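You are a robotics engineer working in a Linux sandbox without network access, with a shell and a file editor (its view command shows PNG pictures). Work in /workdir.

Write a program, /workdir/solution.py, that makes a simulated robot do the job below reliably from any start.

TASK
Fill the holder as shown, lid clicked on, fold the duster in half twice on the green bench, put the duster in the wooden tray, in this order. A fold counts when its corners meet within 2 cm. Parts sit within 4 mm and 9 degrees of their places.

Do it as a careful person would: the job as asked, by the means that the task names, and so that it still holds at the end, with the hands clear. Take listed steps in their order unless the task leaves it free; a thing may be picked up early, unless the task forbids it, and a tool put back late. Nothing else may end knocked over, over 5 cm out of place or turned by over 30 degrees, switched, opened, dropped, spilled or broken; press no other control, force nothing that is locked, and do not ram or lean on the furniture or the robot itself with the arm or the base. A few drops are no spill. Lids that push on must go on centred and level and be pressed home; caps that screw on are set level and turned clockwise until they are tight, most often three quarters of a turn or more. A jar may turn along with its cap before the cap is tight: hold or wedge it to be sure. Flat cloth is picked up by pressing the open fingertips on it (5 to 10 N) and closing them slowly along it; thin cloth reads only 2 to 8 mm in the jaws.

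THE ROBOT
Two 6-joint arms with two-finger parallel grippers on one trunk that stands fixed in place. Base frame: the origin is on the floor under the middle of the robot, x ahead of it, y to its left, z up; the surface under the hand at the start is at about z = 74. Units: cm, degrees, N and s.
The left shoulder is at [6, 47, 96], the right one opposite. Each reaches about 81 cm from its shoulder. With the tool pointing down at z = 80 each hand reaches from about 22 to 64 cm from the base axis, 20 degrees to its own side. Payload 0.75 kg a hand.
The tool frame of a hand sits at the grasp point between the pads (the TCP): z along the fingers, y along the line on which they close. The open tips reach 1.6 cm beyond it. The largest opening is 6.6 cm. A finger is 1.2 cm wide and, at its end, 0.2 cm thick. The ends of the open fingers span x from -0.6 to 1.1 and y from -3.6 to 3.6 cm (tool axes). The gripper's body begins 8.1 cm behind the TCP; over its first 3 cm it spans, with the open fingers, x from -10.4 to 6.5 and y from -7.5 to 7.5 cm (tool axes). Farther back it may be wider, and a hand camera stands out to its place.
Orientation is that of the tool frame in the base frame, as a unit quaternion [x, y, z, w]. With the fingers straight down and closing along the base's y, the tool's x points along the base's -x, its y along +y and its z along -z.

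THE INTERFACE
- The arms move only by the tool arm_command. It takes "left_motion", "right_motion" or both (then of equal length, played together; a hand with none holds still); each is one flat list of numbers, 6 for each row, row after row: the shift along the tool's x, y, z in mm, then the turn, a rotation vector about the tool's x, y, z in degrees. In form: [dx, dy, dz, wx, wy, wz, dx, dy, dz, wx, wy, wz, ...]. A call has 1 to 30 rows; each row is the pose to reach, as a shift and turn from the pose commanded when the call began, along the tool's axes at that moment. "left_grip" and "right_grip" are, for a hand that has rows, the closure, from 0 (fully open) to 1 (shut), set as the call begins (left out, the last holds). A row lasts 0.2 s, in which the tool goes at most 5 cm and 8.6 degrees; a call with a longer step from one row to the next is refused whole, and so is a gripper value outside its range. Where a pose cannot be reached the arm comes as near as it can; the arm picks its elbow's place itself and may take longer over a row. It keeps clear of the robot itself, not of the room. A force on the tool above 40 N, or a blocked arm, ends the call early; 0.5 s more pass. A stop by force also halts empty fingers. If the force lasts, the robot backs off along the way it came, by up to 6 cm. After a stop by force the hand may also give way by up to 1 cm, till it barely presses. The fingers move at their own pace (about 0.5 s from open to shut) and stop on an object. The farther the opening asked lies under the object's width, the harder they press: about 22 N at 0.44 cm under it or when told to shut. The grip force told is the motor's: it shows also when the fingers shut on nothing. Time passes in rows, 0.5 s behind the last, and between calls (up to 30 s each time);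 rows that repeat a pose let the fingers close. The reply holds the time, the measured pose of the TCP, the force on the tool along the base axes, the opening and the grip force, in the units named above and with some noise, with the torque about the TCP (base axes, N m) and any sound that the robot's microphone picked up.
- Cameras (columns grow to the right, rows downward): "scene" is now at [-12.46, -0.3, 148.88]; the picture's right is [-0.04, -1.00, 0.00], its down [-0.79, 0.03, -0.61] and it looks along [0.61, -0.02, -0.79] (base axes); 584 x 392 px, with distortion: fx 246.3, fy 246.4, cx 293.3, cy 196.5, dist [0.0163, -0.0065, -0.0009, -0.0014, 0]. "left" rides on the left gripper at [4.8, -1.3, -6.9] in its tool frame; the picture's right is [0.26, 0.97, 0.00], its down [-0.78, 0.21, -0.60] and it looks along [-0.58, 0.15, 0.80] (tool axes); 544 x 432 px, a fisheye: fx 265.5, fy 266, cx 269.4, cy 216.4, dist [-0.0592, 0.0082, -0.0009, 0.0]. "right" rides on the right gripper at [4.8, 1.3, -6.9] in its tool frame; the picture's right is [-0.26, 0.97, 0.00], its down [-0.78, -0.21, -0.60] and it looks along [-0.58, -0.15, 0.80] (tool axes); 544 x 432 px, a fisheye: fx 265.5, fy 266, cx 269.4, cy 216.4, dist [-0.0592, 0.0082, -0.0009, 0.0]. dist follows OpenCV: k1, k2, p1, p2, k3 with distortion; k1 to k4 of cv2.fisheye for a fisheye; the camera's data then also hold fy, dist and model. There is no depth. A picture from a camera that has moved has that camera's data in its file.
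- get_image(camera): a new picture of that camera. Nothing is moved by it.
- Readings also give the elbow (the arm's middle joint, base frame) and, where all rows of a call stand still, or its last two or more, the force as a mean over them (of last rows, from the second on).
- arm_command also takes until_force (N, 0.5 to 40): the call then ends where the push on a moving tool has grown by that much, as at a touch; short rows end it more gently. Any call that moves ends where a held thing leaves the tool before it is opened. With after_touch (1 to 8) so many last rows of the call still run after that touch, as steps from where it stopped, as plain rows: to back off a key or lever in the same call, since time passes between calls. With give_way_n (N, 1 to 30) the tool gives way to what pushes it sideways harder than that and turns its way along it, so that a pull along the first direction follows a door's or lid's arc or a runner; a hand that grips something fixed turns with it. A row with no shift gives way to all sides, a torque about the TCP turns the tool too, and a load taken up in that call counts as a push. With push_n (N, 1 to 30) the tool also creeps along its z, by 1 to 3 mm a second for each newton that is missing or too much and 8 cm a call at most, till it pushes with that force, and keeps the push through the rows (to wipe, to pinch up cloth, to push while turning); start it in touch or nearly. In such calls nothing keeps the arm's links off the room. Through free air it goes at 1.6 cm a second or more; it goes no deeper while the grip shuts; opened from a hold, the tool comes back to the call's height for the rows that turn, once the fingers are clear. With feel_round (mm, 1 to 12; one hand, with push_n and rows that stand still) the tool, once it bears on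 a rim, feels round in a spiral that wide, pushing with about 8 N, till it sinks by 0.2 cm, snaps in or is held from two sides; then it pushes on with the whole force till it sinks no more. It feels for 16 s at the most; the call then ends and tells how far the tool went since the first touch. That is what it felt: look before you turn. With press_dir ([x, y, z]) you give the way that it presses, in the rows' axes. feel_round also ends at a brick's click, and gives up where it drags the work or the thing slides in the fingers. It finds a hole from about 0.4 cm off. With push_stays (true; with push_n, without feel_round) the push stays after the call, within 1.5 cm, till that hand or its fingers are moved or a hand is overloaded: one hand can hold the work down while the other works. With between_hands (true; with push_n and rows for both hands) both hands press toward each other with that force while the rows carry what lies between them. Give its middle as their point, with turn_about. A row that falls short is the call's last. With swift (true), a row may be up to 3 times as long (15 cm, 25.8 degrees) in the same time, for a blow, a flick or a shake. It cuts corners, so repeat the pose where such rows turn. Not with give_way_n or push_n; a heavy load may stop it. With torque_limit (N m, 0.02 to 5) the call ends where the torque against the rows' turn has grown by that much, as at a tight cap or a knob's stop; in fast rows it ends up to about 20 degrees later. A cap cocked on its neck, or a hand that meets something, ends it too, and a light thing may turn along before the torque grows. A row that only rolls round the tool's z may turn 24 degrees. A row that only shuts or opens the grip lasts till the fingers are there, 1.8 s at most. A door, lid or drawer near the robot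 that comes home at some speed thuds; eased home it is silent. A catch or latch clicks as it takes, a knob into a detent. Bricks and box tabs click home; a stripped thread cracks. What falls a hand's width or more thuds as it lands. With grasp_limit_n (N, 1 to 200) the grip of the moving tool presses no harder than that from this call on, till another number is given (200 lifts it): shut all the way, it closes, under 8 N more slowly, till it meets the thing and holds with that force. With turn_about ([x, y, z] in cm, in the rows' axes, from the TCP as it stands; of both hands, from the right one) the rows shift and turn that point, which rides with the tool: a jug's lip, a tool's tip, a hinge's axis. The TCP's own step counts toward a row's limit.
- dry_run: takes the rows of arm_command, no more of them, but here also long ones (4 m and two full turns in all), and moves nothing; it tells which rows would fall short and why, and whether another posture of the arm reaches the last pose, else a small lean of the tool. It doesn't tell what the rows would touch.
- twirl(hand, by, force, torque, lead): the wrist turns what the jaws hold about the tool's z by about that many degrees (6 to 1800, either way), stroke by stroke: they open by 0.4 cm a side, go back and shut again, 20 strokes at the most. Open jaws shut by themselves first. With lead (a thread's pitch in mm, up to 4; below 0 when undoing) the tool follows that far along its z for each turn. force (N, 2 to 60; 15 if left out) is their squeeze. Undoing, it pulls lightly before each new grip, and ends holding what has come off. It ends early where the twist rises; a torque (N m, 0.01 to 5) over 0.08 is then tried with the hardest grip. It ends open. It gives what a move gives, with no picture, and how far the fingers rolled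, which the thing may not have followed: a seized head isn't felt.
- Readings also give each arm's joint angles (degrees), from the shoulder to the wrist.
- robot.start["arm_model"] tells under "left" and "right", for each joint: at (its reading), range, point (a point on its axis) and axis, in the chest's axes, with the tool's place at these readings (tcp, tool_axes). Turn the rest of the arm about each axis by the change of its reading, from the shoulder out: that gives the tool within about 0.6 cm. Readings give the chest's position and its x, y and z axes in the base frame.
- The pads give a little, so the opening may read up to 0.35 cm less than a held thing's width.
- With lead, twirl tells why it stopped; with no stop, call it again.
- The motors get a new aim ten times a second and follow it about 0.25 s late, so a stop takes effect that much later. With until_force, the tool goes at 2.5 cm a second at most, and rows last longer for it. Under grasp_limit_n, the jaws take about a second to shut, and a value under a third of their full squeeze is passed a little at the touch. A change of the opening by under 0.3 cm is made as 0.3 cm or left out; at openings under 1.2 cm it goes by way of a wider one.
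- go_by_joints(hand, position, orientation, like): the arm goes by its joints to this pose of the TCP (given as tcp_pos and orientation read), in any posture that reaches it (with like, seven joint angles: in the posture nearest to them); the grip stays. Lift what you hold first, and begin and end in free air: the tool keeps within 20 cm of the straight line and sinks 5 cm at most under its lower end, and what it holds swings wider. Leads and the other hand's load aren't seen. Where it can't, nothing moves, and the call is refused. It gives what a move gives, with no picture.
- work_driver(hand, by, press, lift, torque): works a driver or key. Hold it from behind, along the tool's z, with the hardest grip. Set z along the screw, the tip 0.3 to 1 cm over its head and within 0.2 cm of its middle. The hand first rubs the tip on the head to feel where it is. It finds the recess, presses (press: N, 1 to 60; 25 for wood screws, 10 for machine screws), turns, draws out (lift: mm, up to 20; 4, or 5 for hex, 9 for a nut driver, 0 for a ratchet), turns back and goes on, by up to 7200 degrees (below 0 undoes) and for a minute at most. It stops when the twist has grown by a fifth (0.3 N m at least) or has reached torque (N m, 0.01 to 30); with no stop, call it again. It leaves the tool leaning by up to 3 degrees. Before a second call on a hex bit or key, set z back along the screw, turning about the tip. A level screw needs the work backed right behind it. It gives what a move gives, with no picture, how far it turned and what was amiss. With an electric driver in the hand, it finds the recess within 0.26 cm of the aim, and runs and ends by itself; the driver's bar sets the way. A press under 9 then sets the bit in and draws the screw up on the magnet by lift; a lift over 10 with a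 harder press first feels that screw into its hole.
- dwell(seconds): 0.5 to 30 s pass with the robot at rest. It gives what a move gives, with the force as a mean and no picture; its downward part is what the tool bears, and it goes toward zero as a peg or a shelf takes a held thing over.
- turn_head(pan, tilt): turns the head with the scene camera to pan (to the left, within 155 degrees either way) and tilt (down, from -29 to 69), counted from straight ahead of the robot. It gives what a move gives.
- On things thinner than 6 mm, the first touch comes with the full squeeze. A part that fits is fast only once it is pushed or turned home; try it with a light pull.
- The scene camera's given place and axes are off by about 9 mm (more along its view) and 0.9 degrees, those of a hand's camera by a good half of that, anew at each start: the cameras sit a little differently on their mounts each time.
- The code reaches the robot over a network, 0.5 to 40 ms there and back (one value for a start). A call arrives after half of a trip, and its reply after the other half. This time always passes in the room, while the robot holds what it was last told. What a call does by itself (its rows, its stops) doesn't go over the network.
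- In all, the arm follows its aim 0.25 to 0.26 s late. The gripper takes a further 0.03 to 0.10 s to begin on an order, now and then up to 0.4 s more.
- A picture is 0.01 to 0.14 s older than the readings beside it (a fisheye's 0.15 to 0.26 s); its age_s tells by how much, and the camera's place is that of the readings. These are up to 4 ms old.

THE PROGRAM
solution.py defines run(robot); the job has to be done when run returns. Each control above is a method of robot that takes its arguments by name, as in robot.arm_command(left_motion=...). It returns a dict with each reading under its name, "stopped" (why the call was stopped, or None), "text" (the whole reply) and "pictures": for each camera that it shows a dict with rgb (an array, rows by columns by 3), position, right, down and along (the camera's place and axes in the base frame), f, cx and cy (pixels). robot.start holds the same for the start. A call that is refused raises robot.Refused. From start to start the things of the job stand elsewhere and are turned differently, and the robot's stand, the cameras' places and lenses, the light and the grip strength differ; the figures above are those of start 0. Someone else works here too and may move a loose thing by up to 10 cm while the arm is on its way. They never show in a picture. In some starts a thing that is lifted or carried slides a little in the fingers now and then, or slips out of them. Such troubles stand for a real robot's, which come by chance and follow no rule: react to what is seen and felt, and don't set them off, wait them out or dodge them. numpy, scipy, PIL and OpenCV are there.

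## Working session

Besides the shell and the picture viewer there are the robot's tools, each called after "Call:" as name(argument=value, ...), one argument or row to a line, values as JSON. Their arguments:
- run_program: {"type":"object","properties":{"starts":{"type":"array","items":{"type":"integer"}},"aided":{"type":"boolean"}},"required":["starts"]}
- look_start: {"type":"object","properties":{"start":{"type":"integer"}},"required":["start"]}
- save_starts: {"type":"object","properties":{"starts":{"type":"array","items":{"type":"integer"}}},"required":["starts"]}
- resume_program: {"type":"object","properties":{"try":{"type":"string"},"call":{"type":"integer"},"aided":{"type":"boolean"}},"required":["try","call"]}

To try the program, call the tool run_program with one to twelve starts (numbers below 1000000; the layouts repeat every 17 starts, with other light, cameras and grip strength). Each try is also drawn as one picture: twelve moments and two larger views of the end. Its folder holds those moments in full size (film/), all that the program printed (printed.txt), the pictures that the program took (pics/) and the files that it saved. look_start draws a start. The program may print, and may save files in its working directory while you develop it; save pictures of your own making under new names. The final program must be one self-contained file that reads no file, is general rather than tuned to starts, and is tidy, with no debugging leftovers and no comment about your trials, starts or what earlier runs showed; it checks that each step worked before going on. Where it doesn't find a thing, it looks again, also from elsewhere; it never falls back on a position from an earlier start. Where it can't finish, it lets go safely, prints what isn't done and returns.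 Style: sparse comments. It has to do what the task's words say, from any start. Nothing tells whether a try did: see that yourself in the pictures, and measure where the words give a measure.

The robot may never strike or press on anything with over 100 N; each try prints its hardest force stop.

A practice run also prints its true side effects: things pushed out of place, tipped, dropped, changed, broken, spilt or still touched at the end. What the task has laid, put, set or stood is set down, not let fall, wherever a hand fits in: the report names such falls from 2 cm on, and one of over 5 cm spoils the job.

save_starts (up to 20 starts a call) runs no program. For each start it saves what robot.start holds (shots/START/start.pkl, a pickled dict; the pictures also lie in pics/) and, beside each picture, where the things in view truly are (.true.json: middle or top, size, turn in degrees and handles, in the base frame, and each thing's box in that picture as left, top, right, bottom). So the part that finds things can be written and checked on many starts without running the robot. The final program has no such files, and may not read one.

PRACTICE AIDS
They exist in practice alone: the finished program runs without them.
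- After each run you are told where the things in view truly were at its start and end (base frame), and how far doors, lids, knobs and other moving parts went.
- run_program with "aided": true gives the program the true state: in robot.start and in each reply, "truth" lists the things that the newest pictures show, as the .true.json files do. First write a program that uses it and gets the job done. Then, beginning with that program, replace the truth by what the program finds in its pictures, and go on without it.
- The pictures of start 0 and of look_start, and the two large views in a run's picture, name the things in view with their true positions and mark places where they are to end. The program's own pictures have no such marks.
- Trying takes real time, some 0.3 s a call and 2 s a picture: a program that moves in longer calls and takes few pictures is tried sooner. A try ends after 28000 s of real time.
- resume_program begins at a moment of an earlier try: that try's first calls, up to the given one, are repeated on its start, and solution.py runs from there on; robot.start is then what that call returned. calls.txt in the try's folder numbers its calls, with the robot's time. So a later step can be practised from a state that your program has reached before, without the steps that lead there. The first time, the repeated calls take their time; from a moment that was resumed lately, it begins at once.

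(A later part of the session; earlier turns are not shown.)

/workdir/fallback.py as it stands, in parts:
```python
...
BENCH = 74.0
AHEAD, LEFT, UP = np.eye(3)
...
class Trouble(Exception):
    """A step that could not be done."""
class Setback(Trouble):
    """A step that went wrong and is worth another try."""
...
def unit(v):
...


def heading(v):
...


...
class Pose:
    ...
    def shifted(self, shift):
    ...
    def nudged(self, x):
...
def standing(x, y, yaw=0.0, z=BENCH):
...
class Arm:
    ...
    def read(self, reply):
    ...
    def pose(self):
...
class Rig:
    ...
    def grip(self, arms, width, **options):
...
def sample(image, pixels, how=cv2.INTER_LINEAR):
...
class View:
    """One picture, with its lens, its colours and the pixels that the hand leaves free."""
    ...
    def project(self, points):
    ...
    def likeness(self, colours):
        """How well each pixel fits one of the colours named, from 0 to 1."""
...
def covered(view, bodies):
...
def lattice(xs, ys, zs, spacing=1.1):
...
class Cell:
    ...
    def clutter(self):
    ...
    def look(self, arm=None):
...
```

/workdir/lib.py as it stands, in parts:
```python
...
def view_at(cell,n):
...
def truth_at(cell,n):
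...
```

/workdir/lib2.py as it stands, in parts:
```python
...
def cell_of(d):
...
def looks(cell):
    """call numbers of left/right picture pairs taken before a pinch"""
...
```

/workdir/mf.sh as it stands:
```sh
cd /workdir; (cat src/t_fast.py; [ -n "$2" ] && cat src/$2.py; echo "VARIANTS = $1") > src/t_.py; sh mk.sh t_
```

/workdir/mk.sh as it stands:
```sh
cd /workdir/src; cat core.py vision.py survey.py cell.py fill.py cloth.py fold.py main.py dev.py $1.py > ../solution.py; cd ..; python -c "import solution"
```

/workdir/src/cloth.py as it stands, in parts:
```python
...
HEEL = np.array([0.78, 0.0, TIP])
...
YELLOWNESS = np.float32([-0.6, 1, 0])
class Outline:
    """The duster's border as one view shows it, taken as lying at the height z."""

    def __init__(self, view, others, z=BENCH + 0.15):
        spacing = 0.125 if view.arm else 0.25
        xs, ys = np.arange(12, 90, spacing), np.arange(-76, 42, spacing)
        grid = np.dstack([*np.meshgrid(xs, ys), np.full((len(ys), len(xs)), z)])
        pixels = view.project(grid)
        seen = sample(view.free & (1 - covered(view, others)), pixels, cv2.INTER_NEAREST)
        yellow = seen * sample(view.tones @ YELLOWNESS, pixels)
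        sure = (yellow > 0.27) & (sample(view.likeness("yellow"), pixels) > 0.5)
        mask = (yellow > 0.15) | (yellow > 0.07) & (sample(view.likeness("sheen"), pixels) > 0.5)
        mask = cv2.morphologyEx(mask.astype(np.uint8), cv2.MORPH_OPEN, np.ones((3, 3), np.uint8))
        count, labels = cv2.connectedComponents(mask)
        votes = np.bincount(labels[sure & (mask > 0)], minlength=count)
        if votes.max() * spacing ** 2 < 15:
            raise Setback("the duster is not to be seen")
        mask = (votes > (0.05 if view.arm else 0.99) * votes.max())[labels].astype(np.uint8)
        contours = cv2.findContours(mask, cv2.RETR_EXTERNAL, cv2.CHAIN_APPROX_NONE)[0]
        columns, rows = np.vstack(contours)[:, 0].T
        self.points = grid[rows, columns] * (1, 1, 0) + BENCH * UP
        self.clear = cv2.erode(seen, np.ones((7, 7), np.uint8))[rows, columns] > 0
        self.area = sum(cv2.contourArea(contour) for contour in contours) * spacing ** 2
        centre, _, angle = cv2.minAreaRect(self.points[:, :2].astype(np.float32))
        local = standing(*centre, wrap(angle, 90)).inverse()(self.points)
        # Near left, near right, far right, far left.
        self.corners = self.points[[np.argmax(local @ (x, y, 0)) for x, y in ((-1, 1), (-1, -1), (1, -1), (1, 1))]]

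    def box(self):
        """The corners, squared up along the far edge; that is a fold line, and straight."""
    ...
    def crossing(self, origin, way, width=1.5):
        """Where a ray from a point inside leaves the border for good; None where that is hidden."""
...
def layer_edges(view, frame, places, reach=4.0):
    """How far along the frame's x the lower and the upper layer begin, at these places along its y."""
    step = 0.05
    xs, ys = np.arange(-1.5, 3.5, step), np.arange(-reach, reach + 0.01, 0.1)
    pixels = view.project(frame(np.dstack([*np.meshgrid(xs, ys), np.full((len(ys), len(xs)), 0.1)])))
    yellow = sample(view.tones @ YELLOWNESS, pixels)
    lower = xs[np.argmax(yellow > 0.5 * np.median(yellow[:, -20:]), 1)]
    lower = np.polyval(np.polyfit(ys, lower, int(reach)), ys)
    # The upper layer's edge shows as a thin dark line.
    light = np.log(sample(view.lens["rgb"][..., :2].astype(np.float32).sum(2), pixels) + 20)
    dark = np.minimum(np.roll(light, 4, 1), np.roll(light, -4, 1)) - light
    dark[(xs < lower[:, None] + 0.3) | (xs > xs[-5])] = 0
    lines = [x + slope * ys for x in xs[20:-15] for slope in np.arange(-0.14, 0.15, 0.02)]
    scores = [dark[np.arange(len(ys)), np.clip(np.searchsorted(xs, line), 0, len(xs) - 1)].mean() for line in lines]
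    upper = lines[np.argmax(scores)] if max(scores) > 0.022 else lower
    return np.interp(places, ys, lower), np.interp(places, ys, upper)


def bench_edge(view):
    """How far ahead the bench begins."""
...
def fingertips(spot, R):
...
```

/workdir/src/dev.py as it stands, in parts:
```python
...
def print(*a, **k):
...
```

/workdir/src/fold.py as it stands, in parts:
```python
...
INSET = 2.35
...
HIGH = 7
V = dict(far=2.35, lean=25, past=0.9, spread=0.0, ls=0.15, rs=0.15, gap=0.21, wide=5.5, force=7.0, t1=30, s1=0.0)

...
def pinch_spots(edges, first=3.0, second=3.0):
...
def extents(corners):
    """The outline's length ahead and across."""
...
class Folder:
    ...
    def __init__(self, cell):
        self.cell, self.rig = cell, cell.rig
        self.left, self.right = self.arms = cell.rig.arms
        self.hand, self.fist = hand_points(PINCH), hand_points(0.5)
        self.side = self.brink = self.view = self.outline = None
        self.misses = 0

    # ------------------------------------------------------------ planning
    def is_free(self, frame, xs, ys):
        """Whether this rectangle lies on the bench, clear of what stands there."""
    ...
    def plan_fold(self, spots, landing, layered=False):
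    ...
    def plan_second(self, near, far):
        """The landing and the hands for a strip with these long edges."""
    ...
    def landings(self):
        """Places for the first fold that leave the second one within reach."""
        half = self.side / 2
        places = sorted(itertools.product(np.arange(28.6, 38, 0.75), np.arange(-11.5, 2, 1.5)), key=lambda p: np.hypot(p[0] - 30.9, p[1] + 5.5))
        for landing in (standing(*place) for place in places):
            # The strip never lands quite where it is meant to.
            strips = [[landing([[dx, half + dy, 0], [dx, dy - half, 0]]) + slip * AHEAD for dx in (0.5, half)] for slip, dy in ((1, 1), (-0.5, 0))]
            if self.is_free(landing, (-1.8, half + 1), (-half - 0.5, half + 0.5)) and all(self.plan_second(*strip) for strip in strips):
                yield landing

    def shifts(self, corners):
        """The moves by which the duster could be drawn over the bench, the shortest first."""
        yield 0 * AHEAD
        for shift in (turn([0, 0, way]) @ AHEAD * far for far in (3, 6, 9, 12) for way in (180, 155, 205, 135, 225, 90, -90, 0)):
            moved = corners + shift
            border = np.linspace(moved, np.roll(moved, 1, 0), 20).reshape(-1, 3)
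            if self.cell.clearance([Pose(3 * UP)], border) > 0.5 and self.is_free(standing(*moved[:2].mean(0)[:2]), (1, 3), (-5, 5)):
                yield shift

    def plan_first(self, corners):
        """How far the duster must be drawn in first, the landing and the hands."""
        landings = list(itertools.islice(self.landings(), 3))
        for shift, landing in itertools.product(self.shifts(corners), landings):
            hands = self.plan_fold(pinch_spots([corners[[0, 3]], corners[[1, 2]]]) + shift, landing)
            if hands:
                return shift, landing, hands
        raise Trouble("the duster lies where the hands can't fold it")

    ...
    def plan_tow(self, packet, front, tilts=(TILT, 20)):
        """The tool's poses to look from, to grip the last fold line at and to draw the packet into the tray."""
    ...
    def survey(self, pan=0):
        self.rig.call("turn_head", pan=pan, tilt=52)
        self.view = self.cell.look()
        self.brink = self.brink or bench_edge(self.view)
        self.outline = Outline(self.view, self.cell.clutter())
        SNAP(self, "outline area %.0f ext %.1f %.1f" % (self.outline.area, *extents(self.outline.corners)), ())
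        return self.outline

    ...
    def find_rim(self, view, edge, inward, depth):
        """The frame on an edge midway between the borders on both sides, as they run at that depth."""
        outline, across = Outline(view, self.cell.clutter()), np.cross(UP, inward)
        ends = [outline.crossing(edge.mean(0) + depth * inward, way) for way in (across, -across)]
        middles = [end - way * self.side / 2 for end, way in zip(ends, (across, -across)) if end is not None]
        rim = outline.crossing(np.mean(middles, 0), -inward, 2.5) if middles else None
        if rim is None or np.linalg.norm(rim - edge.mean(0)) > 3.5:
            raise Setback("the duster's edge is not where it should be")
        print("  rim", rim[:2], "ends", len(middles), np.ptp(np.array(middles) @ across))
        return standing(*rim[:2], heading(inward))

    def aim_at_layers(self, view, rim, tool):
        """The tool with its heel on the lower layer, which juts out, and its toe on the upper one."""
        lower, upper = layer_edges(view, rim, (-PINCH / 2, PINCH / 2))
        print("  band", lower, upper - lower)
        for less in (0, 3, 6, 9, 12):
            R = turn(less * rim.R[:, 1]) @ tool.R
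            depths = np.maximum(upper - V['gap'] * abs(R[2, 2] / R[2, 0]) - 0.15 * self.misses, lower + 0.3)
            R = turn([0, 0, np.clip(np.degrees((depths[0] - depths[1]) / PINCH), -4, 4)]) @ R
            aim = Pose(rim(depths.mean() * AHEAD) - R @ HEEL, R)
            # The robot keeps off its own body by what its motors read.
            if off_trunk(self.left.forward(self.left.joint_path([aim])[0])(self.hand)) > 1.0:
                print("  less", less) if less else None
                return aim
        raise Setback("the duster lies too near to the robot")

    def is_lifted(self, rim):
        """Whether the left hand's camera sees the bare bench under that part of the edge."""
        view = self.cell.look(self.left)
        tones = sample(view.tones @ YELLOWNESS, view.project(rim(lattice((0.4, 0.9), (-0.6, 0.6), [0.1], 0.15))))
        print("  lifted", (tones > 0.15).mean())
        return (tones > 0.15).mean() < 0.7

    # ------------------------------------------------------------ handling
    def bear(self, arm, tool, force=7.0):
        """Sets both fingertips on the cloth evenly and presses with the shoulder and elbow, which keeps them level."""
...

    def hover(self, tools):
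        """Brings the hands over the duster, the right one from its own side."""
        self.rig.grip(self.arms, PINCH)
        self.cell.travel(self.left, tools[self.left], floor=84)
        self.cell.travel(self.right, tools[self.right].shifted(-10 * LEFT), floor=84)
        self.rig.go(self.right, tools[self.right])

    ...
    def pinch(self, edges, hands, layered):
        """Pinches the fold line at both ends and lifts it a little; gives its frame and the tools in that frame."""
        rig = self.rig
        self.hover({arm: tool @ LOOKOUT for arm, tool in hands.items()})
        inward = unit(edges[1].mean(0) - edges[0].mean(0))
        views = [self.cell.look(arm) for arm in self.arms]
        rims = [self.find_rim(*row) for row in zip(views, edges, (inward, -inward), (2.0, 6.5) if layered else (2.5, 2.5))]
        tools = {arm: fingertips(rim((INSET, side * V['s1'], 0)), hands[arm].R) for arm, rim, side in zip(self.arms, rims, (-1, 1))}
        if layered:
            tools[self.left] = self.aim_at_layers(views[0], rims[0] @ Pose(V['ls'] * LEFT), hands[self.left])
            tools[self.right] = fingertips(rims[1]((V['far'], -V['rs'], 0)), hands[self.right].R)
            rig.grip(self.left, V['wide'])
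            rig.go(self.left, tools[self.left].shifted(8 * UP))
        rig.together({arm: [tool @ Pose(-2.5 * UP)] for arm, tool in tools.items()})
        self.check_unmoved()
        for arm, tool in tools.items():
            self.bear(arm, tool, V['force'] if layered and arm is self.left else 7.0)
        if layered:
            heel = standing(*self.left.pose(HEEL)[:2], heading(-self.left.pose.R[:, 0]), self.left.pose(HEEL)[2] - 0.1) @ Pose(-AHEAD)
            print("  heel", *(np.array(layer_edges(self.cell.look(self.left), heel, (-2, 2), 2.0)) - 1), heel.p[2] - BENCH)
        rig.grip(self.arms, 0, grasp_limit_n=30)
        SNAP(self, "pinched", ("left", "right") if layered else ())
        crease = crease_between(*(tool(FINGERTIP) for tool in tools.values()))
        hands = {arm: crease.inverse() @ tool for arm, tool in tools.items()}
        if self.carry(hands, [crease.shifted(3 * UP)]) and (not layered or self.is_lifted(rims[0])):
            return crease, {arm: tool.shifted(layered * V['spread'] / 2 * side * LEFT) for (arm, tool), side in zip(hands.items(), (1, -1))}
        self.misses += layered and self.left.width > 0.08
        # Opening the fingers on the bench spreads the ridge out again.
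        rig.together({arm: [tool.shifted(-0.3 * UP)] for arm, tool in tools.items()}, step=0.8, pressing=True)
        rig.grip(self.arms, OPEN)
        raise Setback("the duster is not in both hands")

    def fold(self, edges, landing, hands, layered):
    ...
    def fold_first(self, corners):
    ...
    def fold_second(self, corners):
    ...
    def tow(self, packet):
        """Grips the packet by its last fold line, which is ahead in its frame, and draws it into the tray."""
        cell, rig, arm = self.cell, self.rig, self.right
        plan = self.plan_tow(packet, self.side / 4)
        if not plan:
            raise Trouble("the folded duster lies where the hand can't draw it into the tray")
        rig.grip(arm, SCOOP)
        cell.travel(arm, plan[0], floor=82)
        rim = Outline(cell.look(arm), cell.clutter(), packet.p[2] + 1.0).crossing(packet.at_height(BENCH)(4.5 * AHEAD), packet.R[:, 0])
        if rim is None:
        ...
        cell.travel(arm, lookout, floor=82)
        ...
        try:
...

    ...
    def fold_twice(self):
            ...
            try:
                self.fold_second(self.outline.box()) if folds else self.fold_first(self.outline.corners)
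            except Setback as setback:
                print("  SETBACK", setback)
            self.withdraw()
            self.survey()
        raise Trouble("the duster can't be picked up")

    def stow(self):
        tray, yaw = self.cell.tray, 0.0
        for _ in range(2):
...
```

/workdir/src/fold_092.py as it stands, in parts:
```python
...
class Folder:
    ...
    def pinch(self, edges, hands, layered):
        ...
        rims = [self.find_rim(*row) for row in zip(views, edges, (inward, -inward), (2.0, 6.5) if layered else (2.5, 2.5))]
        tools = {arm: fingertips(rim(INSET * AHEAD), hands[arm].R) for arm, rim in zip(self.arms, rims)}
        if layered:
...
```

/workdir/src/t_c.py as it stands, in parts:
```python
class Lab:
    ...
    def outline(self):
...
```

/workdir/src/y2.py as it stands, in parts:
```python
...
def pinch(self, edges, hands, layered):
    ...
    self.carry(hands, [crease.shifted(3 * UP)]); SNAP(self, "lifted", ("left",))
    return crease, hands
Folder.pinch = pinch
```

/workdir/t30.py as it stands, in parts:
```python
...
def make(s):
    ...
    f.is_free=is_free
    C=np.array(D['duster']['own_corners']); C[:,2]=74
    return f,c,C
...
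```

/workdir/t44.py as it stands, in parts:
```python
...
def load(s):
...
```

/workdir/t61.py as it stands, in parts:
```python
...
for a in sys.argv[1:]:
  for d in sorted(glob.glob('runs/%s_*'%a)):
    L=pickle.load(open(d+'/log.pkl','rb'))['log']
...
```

```bash
cd /workdir && sh mk.sh t_all && cat > t68.py <<'E'
import json,cv2,numpy as np
from t30 import *
f,c,C=make(0)
j=json.load(open('runs/119_start51/pics/264_scene.json')); print(j)
j['rgb']=cv2.imread('runs/119_start51/pics/264_scene.png')[:,:,::-1]
E
python t68.py; python t30.py 0
```

```text
{'position': [-12.42, 0.0, 148.93], 'right': [0.0002, -1.0, 0.0], 'down': [-0.7889, -0.0002, -0.6145], 'along': [0.6145, 0.0001, -0.7889], 'f': 230.1, 'cx': 293.3, 'cy': 196.5, 'fy': 230.2, 'dist': [0.0163, -0.0065, -0.0009, -0.0014, 0], 'model': 'radial', 'age_s': 0.044}
0 [55. 31.] [ 45.5 -36.4] shift [0. 0.] land [30.1 -2.5] [(-90, 0), (90, 0)] | [29.8 -8. ] [(0, 25), (0, 5)] tow [(90, 25)] 28 -100 [-0.88  0.    0.47] 4s
```

View /workdir/runs/119_start51/pics/264_scene.png

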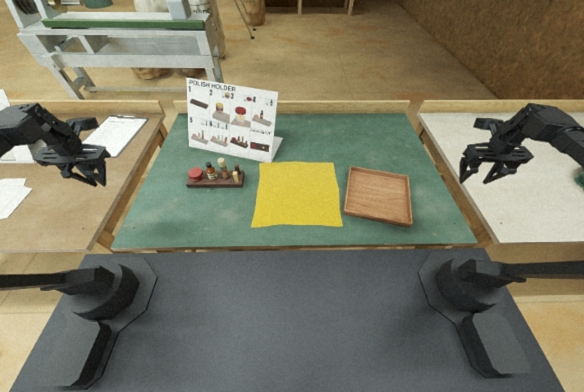

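```bash
cd /workdir && cat > t68.py <<'E'
import json,cv2,numpy as np
from t30 import *
f,c,C=make(0); del f.is_free
j=json.load(open('runs/119_start51/pics/264_scene.json'))
j['rgb']=cv2.imread('runs/119_start51/pics/264_scene.png')[:,:,::-1]
v=f.view=View(j); o=Outline(v,[]); print(o.corners, bench_edge(v), extents(o.corners))
f.brink=bench_edge(v); f.side=max(extents(o.corners))+.2
for name in ('is_free','plan_second','plan_tow','plan_fold'):
    def wrapf(fn,name):
        def g(*a):
            r=fn(*a); cnt.setdefault(name,[0,0])[bool(r)]+=1; return r
        return g
    setattr(f,name,wrapf(getattr(f,name),name))
for dx,dy in ((0,0),(.4,.4),(-.4,.4),(0,.8),(-.8,0)):
    cnt={}; c.tray.pose=standing(45.5+dx,-36.4+dy,-105)
    L=list(itertools.islice(f.landings(),3)); print([l.p[:2] for l in L],cnt)
    print([f.plan_fold(pinch_spots([C[[0,3]],C[[1,2]]]),l) is not None for l in L])
E
python t68.py
```

```text
[[ 31.25  15.25  74.  ]
 [ 32.   -18.25  74.  ]
 [ 66.5  -17.5   74.  ]
 [ 65.25  16.    74.  ]] 24.25 (np.float64(34.25821113188576), np.float64(33.51585362721623))
[array([29.35, -2.5 ]), array([28.6, -2.5])] {'is_free': [79, 42], 'plan_second': [36, 4], 'plan_fold': [0, 4], 'plan_tow': [0, 4]}
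[True, True]
[] {'is_free': [91, 26], 'plan_second': [26, 0]}
[]
[] {'is_free': [91, 26], 'plan_second': [26, 0]}
[]
[] {'is_free': [91, 26], 'plan_second': [26, 0]}
[]
[array([29.35, -2.5 ]), array([28.6, -2.5])] {'is_free': [79, 42], 'plan_second': [36, 4], 'plan_fold': [0, 4], 'plan_tow': [0, 4]}
[True, True]
```

```bash
cd /workdir && cp src/fold.py src/fold_118.py && cp src/cloth.py src/cloth_118.py && python - <<'E'
import re
s=open('src/cloth.py').read()
old=s[s.index('    def __init__(self, view, others, z=BENCH + 0.15):'):s.index('        contours = cv2.findContours')]
new='''    def __init__(self, view, others, known=None, z=BENCH + 0.15):
        spacing = 0.125 if known else 0.25
        xs, ys = np.arange(12, 90, spacing), np.arange(-76, 42, spacing)
        grid = np.dstack([*np.meshgrid(xs, ys), np.full((len(ys), len(xs)), z)])
        pixels = view.project(grid)
        seen = sample(view.free & (1 - covered(view, others)), pixels, cv2.INTER_NEAREST)
        warm, yellow = (seen * sample(tone, pixels) for tone in (view.tones[..., 0], view.tones @ YELLOWNESS))
        if known:
            hull = cv2.convexHull(((known.points[:, :2] - (xs[0], ys[0])) / spacing).astype(np.int32))
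            inside = cv2.fillConvexPoly(np.zeros_like(seen), hull, 1)
            sure = seen & cv2.erode(inside, np.ones((33, 33), np.uint8)) > 0
            # Glare bleaches the yellow, but the duster stays redder than the bench and less red than wood.
            own = max(np.median(warm[sure]) if sure.any() else 0, 0.12)
            mask = (warm > 0.5 * own) & ((warm < 1.25 * own) | (yellow > 0.2)) & (cv2.dilate(inside, np.ones((49, 49), np.uint8)) > 0)
        else:
            sure = (yellow > 0.27) & (sample(view.likeness("yellow"), pixels) > 0.5)
            mask = (yellow > 0.15) | (yellow > 0.07) & (sample(view.likeness("sheen"), pixels) > 0.5)
        mask = cv2.morphologyEx(mask.astype(np.uint8), cv2.MORPH_OPEN, np.ones((5, 5) if known else (3, 3), np.uint8))
        count, labels = cv2.connectedComponents(mask)
        votes = np.bincount(labels[sure & (mask > 0)], minlength=count)
        if votes.max() * spacing ** 2 < 15:
            raise Setback("the duster is not to be seen")
        mask = (votes > (0.02 if known else 0.99) * votes.max())[labels].astype(np.uint8)
'''
s=s.replace(old,new)
s=s.replace('''    yellow = sample(view.tones @ YELLOWNESS, pixels)
    lower = xs[np.argmax(yellow > 0.5 * np.median(yellow[:, -20:]), 1)]''','''    warm = sample(view.tones[..., 0], pixels)
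    lower = xs[np.argmax((warm > 0.5 * np.median(warm[:, -20:])) & (xs >= xs[warm.argmin(1), None]), 1)]''')
open('src/cloth.py','w').write(s)
E
cat > t69.py <<'E'
exec(open('lib2.py').read())
import glob
New=Outline; new_edges=layer_edges
exec(open('src/cloth_118.py').read()); Old=Outline; old_edges=layer_edges
ims=[]
for d in sum([sorted(glob.glob('runs/%s_*'%a)) for a in sys.argv[1:]],[]):
    cell=cell_of(d); L=cell.robot.log; row=d[5:].replace('_start','_').ljust(7)
    for n in looks(cell)[-2:]:
        ns=max(i+1 for i in range(n) if L[i][1].get('camera')=='scene' and L[i-1][0]=='turn_head')
        sc=Old(view_at(cell,ns),[]); C=sc.corners; layered=extents(C)[0]<25
        if layered: C=sc.box()
        edges=[C[:2],C[2:]] if layered else [C[[0,3]],C[[1,2]]]
        inward=unit(edges[1].mean(0)-edges[0].mean(0))
        T=np.array(truth_at(cell,ns)['duster']['own_corners']); side=34.4
        for k,(edge,inw,depth) in enumerate(zip(edges,(inward,-inward),(2,6.5) if layered else (2.5,2.5))):
            v=view_at(cell,n+k); across=np.cross(UP,inw); res=[]
            for O in (Old(v,[]),New(v,[],sc)):
                ends=[O.crossing(edge.mean(0)+depth*inw,w) for w in (across,-across)]
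                res.append('%+.2f %+.2f'%(((ends[0]+ends[1])/2-T.mean(0))@across,np.linalg.norm(ends[0]-ends[1])-side) if all(e is not None for e in ends) else ' none      ')
            row+=' | '+' > '.join(res)
    print(row)
E
python t69.py 118 117
```

```text
118_0   | -0.48 +0.23 > +1.08 +3.36 | +0.01 +0.12 > -0.00 -0.14 | -0.25 +1.22 > -0.12 +1.22 | +0.29 -0.53 > +0.29 -0.51
118_12  | +0.31 +0.13 > +0.44 +0.13 | -0.15 +0.08 > -0.25 -0.10 | -0.41 +0.65 > -0.26 +1.23 | +0.96 -0.16 > +1.02 -0.03
118_13  | +0.52 -0.21 > +0.58 -0.10 | -0.54 +0.02 > -0.57 -0.25 | -0.26 +0.35 > -0.13 +0.35 | +0.71 -0.52 > +0.78 -0.40
118_2   | +1.08 -22.42 > +0.61 +0.01 | -0.04 -0.57 > -0.09 -0.17 | +1.56 -21.32 > +0.63 -0.06 | -0.02 -0.54 > -0.08 -0.15
118_3   | +0.25 -0.03 > +0.29 -0.05 | -0.46 -0.30 > -0.51 -0.44 | -0.06 +0.85 > +0.00 +0.98 | +0.47 -0.65 > +0.53 -0.52
118_34  | -0.19 +0.35 > +1.62 +3.98 | +0.18 -0.05 > +0.18 -0.28 | -0.00 +1.35 > +0.06 +1.48 | -0.06 -0.02 > -0.03 -0.09
118_36  | +0.98 -0.94 > +0.96 -0.03 | -0.32 -0.23 > -0.31 -0.09 | -1.68 -3.88 > +0.05 +0.35 | +0.70 -0.53 > +0.64 -0.65
118_38  | -0.08 +0.01 > +0.04 +0.01 | -0.41 -0.13 > -0.46 -0.30 | +0.07 +0.85 > +0.20 +1.10 | +0.22 -0.52 > +0.25 -0.46
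118_4   | +0.21 -0.01 > +0.33 -0.01 | -0.32 -0.13 > -0.39 -0.33 | -0.24 +0.85 > -0.18 +1.23 | +0.47 -0.15 > +0.53 -0.03
118_42  | +0.46 -0.26 > +0.46 -0.01 | -0.41 -0.19 > -0.43 -0.37 | +0.40 +0.24 > +0.48 +0.59 | +0.24 -0.89 > +0.24 -0.64
118_8   | +0.69 -0.02 > +0.75 -0.15 | -0.55 -0.16 > -0.55 -0.41 | +0.38 +0.50 > +0.45 +0.61 | +0.36 -0.76 > +0.36 -0.76
118_9   | +0.69 -0.24 > +0.73 -0.23 | +0.08 -0.04 > +0.04 -0.14 | -0.27 +0.45 > -0.11 +0.55 | +0.51 -0.46 > +0.54 -0.27
117_38 
```

```bash
cd /workdir && python - <<'E'
s=open('src/cloth.py').read()
s=s.replace('''            mask = (warm > 0.5 * own) & ((warm < 1.25 * own) | (yellow > 0.2)) & (cv2.dilate(inside, np.ones((49, 49), np.uint8)) > 0)
''','''            mask = (warm > 0.5 * own) & (warm < 1.25 * own) & (yellow + 0.6 * warm > -0.02) | (warm > 0.5 * own) & (yellow > 0.2)
            mask &= cv2.dilate(inside, np.ones((49, 49), np.uint8)) > 0
''')
open('src/cloth.py','w').write(s)
E
python t69.py 118 116 115 114 | cut -c1-130; ls runs | sed 's/_start.*//' | uniq -c | tail -22 | tr '\n' ' '
```

```text
118_0   | -0.48 +0.23 > -0.36 +0.47 | +0.01 +0.12 > -0.00 -0.14 | -0.25 +1.22 > -0.12 +1.22 | +0.29 -0.53 > +0.29 -0.51
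118_12  | +0.31 +0.13 > +0.44 +0.13 | -0.15 +0.08 > -0.25 -0.10 | -0.41 +0.65 > -0.26 +1.23 | +0.96 -0.16 > +1.02 -0.03
118_13  | +0.52 -0.21 > +0.58 -0.10 | -0.54 +0.02 > -0.57 -0.25 | -0.26 +0.35 > -0.13 +0.35 | +0.71 -0.52 > +0.78 -0.40
118_2   | +1.08 -22.42 > +0.61 +0.01 | -0.04 -0.57 > -0.09 -0.17 | +1.56 -21.32 > +0.63 -0.06 | -0.02 -0.54 > -0.08 -0.15
118_3   | +0.25 -0.03 > +0.29 -0.05 | -0.46 -0.30 > -0.51 -0.44 | -0.06 +0.85 > +0.00 +0.98 | +0.47 -0.65 > +0.53 -0.52
118_34  | -0.19 +0.35 > -0.12 +0.49 | +0.18 -0.05 > +0.18 -0.28 | -0.00 +1.35 > +0.06 +1.48 | -0.06 -0.02 > -0.03 -0.09
118_36  | +0.98 -0.94 > +0.96 -0.03 | -0.32 -0.23 > -0.31 -0.09 | -1.68 -3.88 > +0.05 +0.35 | +0.70 -0.53 > +0.64 -0.65
118_38  | -0.08 +0.01 > +0.04 +0.01 | -0.41 -0.13 > -0.46 -0.30 | +0.07 +0.85 > +0.20 +1.10 | +0.22 -0.52 > +0.25 -0.46
118_4   | +0.21 -0.01 > +0.33 -0.01 | -0.32 -0.13 > -0.39 -0.33 | -0.24 +0.85 > -0.18 +1.23 | +0.47 -0.15 > +0.53 -0.03
118_42  | +0.46 -0.26 > +0.46 -0.01 | -0.41 -0.19 > -0.43 -0.37 | +0.40 +0.24 > +0.48 +0.59 | +0.24 -0.89 > +0.24 -0.64
118_8   | +0.69 -0.02 > +0.75 -0.15 | -0.55 -0.16 > -0.55 -0.41 | +0.38 +0.50 > +0.45 +0.61 | +0.36 -0.76 > +0.36 -0.76
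118_9   | +0.69 -0.24 > +0.73 -0.23 | +0.08 -0.04 > +0.04 -0.14 | -0.27 +0.45 > -0.11 +0.55 | +0.51 -0.46 > +0.54 -0.27
116_38 
115_38 
114_9  
      1 098      12 099      12 100       8 101      12 102      12 103      12 104      12 105       8 106       9 107       1 108       1 109       1 110       1 111       1 112       1 113       1 114       1 115       1 116       1 117      12 118       1 119 
```

```bash
cd /workdir && python - <<'E'
s=open('src/fold.py').read()
def rep(a,b):
    global s
    assert s.count(a)==1,(s.count(a),a); s=s.replace(a,b)
rep("V = dict(far=2.35, lean=25, past=0.9, spread=0.0, ls=0.15, rs=0.15, gap=0.21, wide=5.5, force=7.0, t1=30, s1=0.0)",
    "V = dict(far=2.35, lean=25, past=0.9, ls=0.15, rs=0.45, gap=0.14, heel=0.2, wide=5.5, t1=30)")
rep("        self.misses = 0\n","        self.misses = self.overreaches = 0\n")
rep("""        places = sorted(itertools.product(np.arange(28.6, 38, 0.75), np.arange(-11.5, 2, 1.5)), key=lambda p: np.hypot(p[0] - 30.9, p[1] + 5.5))
        for landing in (standing(*place) for place in places):
            # The strip never lands quite where it is meant to.
            strips = [[landing([[dx, half + dy, 0], [dx, dy - half, 0]]) + slip * AHEAD for dx in (0.5, half)] for slip, dy in ((1, 1), (-0.5, 0))]
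            if self.is_free(landing, (-1.8, half + 1), (-half - 0.5, half + 0.5)) and all(self.plan_second(*strip) for strip in strips):
                yield landing
""","""        places = sorted(itertools.product(np.arange(28.6, 38, 0.75), np.arange(-11.5, 2, 0.75)), key=lambda p: np.hypot(p[0] - 30.9, p[1] + 5.5))
        for spare, landing in itertools.product((1.0, 0.5, 0.0), [standing(*place) for place in places]):
            # The strip never lands quite where it is meant to.
            slips = spare * np.array([[1, 1, 0], [-0.5, 0, 0]])
            if self.is_free(landing, (-0.8 - spare, half + 1), np.array([-1, 1]) * (half - 0.5 + spare)) and \\
                    all(self.plan_second(*(landing([[dx, half, 0], [dx, -half, 0]]) + slip for dx in (0.5, half))) for slip in slips):
                yield landing
""")
rep('''        yield 0 * AHEAD
        for shift in''','''        if not self.overreaches:
            yield 0 * AHEAD
        for shift in''')
rep("        landings = list(itertools.islice(self.landings(), 3))\n","        landings = list(itertools.islice(self.landings(), 2))\n")
rep("outline, across = Outline(view, self.cell.clutter()), np.cross(UP, inward)","outline, across = Outline(view, self.cell.clutter(), self.outline), np.cross(UP, inward)")
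rep("""        rim = outline.crossing(np.mean(middles, 0), -inward, 2.5) if middles else None
""","""        if len(middles) == 2 and np.linalg.norm(middles[0] - middles[1]) > 2.5:
            middles = [min(middles, key=lambda middle: abs((middle - edge.mean(0)) @ across))]
        rim = outline.crossing(np.mean(middles, 0), -inward, 2.5) if middles else None
""")
rep("upper - V['gap'] * abs(R[2, 2] / R[2, 0]) - 0.15 * self.misses, lower + 0.3)","upper - V['gap'] * abs(R[2, 2] / R[2, 0]), lower + 0.3)")
rep("""        tones = sample(view.tones @ YELLOWNESS, view.project(rim(lattice((0.4, 0.9), (-0.6, 0.6), [0.1], 0.15))))
        print("  lifted", (tones > 0.15).mean())
        return (tones > 0.15).mean() < 0.7
""","""        tones = sample(view.tones, view.project(rim(lattice((0.4, 0.9), (-0.6, 0.6), [0.1], 0.15))))
        print("  lifted", (tones @ YELLOWNESS > 0.15).mean(), np.median(tones, 0))
        return (tones @ YELLOWNESS > 0.15).mean() < 0.7
""")
rep('''    def hover(self, tools):''','''    def bear_on_layers(self, tool):
        """Bears on both layers with the left hand, its heel a hair short of the upper one's edge."""
        arm = self.left
        for attempt in range(4):
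            self.bear(arm, tool)
            heel = standing(*arm.pose(HEEL)[:2], heading(-arm.pose.R[:, 0]), arm.pose(HEEL)[2] - 0.1)
            lower, upper = np.array(layer_edges(self.cell.look(arm), heel @ Pose(-AHEAD), (-2, 2), 2.0)) - 1
            miss = upper.mean() - V['heel'] - 0.1 * self.misses
            print("  heel", lower, upper, heel.p[2] - BENCH)
            if attempt == 3 or abs(miss) < 0.1 + 0.02 * attempt or abs(miss) > 0.8 or lower.max() - miss > -0.3:
                return tool
            tool = tool.shifted(miss * heel.R[:, 0])

    def hover(self, tools):''')
rep("tools = {arm: fingertips(rim((INSET, side * V['s1'], 0)), hands[arm].R) for arm, rim, side in zip(self.arms, rims, (-1, 1))}",
    "tools = {arm: fingertips(rim(INSET * AHEAD), hands[arm].R) for arm, rim in zip(self.arms, rims)}")
a=s.index("        for arm, tool in tools.items():\n            self.bear(arm, tool, V['force']"); b=s.index("        rig.grip(self.arms, 0, grasp_limit_n=30)")
s=s[:a]+"""        if layered:
            tools[self.left] = self.bear_on_layers(tools[self.left])
        else:
            self.bear(self.left, tools[self.left])
        self.bear(self.right, tools[self.right])
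"""+s[b:]
rep("return crease, {arm: tool.shifted(layered * V['spread'] / 2 * side * LEFT) for (arm, tool), side in zip(hands.items(), (1, -1))}","return crease, hands")
rep("Outline(cell.look(arm), cell.clutter(), packet.p[2] + 1.0)","Outline(cell.look(arm), cell.clutter(), self.outline, packet.p[2] + 1.0)")
rep("""            try:
                self.fold_second(self.outline.box()) if folds else self.fold_first(self.outline.corners)
            except Setback as setback:
                print("  SETBACK", setback)
""","""            try:
                self.fold_second(self.outline.box()) if folds else self.fold_first(self.outline.corners)
                self.overreaches = 0
            except NoWay as setback:
                print("  SETBACK", setback)
                self.overreaches += 1
            except Setback as setback:
                print("  SETBACK", setback)
""")
open('src/fold.py','w').write(s)
E
sh mk.sh t_all; cat > t70.py <<'E'
from t30 import *
rng=np.random.default_rng(int(sys.argv[1]))
for s in ([int(a) for a in sys.argv[2:]] or range(17)):
  out=[]
  for k in range(3):
    f,c,C=make(s); t0=time.time()
    c.tray.pose=c.tray.pose.nudged(rng.normal(size=6)*(.4,.4,0,0,0,.7)); f.side+=rng.normal()*.25; C=C+rng.normal(size=3)*(.7,.7,0)
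    for a in c.rig.arms: a.offsets=rng.normal(size=6)*(1.5,1,1,2,1.5,2)
    try:
        sh,l,h=f.plan_first(C); half=17.15; t1=time.time()
        l=l.nudged(rng.normal(size=6)*(.6,.6,0,0,0,1.5)); K=l([[.3,half,0],[.3,-half,0],[half,-half,0],[half,half,0]])
        for sh2 in f.shifts(K):
            p=f.plan_second(K[:2]+sh2,K[2:]+sh2)
            if p: break
        else: raise Trouble('no second')
        l2,h2=p; l2=l2.nudged(rng.normal(size=6)*(.6,.6,0,0,0,3))
        q=8.57; r=f.plan_tow(l2@Pose(q*AHEAD),q)
        if not r: raise Trouble('no tow')
        out.append('%s %s %s %.0fs'%(np.linalg.norm(sh).round(),l.p[:2].round(),np.linalg.norm(sh2).round(),t1-t0))
    except Trouble as e: out.append('FAIL %s %.0fs'%(e,time.time()-t0))
  print(s,' | '.join(out),flush=True)
E
(python t70.py 1 0 1 2 3 4 5 6 7 8 > o1.txt &) ; python t70.py 2 9 10 11 12 13 14 15 16 > o2.txt; sleep 20; cat o1.txt o2.txt
```

```text
0 0.0 [31. -2.] 0.0 3s | 0.0 [30. -3.] 0.0 3s | 0.0 [31. -2.] 0.0 3s
1 0.0 [33. -6.] 0.0 2s | 0.0 [30. -6.] 0.0 2s | 0.0 [32. -7.] 0.0 2s
2 3.0 [31. -5.] 0.0 3s | 0.0 [31. -5.] 0.0 2s | 3.0 [32. -5.] 0.0 2s
3 0.0 [31. -3.] 0.0 2s | 0.0 [30. -3.] 0.0 2s | 0.0 [31. -4.] 0.0 2s
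4 0.0 [32. -6.] 0.0 2s | 0.0 [31. -5.] 0.0 2s | 0.0 [31. -5.] 0.0 2s
5 0.0 [31. -5.] 0.0 2s | 0.0 [32. -4.] 0.0 2s | 3.0 [31. -5.] 0.0 2s
6 0.0 [31. -6.] 0.0 2s | 0.0 [32. -6.] 0.0 2s | 0.0 [29. -7.] 0.0 2s
7 0.0 [31. -6.] 0.0 2s | 0.0 [31. -5.] 0.0 2s | 0.0 [31. -5.] 0.0 2s
8 0.0 [31. -5.] 0.0 2s | 0.0 [30. -6.] 0.0 2s | 0.0 [31. -6.] 0.0 2s
9 0.0 [31. -5.] 0.0 3s | 0.0 [32. -5.] 0.0 2s | 0.0 [32. -6.] 0.0 2s
10 0.0 [31. -6.] 0.0 3s | 0.0 [31. -6.] 0.0 2s | 0.0 [31. -6.] 0.0 2s
11 0.0 [30. -7.] 0.0 3s | 0.0 [31. -6.] 0.0 3s | 0.0 [31. -5.] 0.0 2s
12 0.0 [31. -5.] 0.0 2s | 0.0 [31. -6.] 0.0 2s | 0.0 [30. -6.] 0.0 2s
13 0.0 [28. -2.] 0.0 2s | 0.0 [30. -3.] 0.0 2s | 0.0 [27. -2.] 0.0 5s
14 0.0 [30. -3.] 0.0 2s | 0.0 [31. -4.] 0.0 2s | 0.0 [31. -4.] 0.0 2s
15 0.0 [31. -6.] 0.0 2s | 0.0 [32. -5.] 0.0 2s | 0.0 [33. -7.] 0.0 2s
16 0.0 [31. -6.] 0.0 3s | 0.0 [31. -5.] 0.0 2s | 0.0 [31. -5.] 0.0 2s
```

```bash
cd /workdir && sh mf.sh "[((0,2,3,4,8,9,12,13,34,36,38,42), dict(rs=0.45))]"
```

```text
(no output)
```

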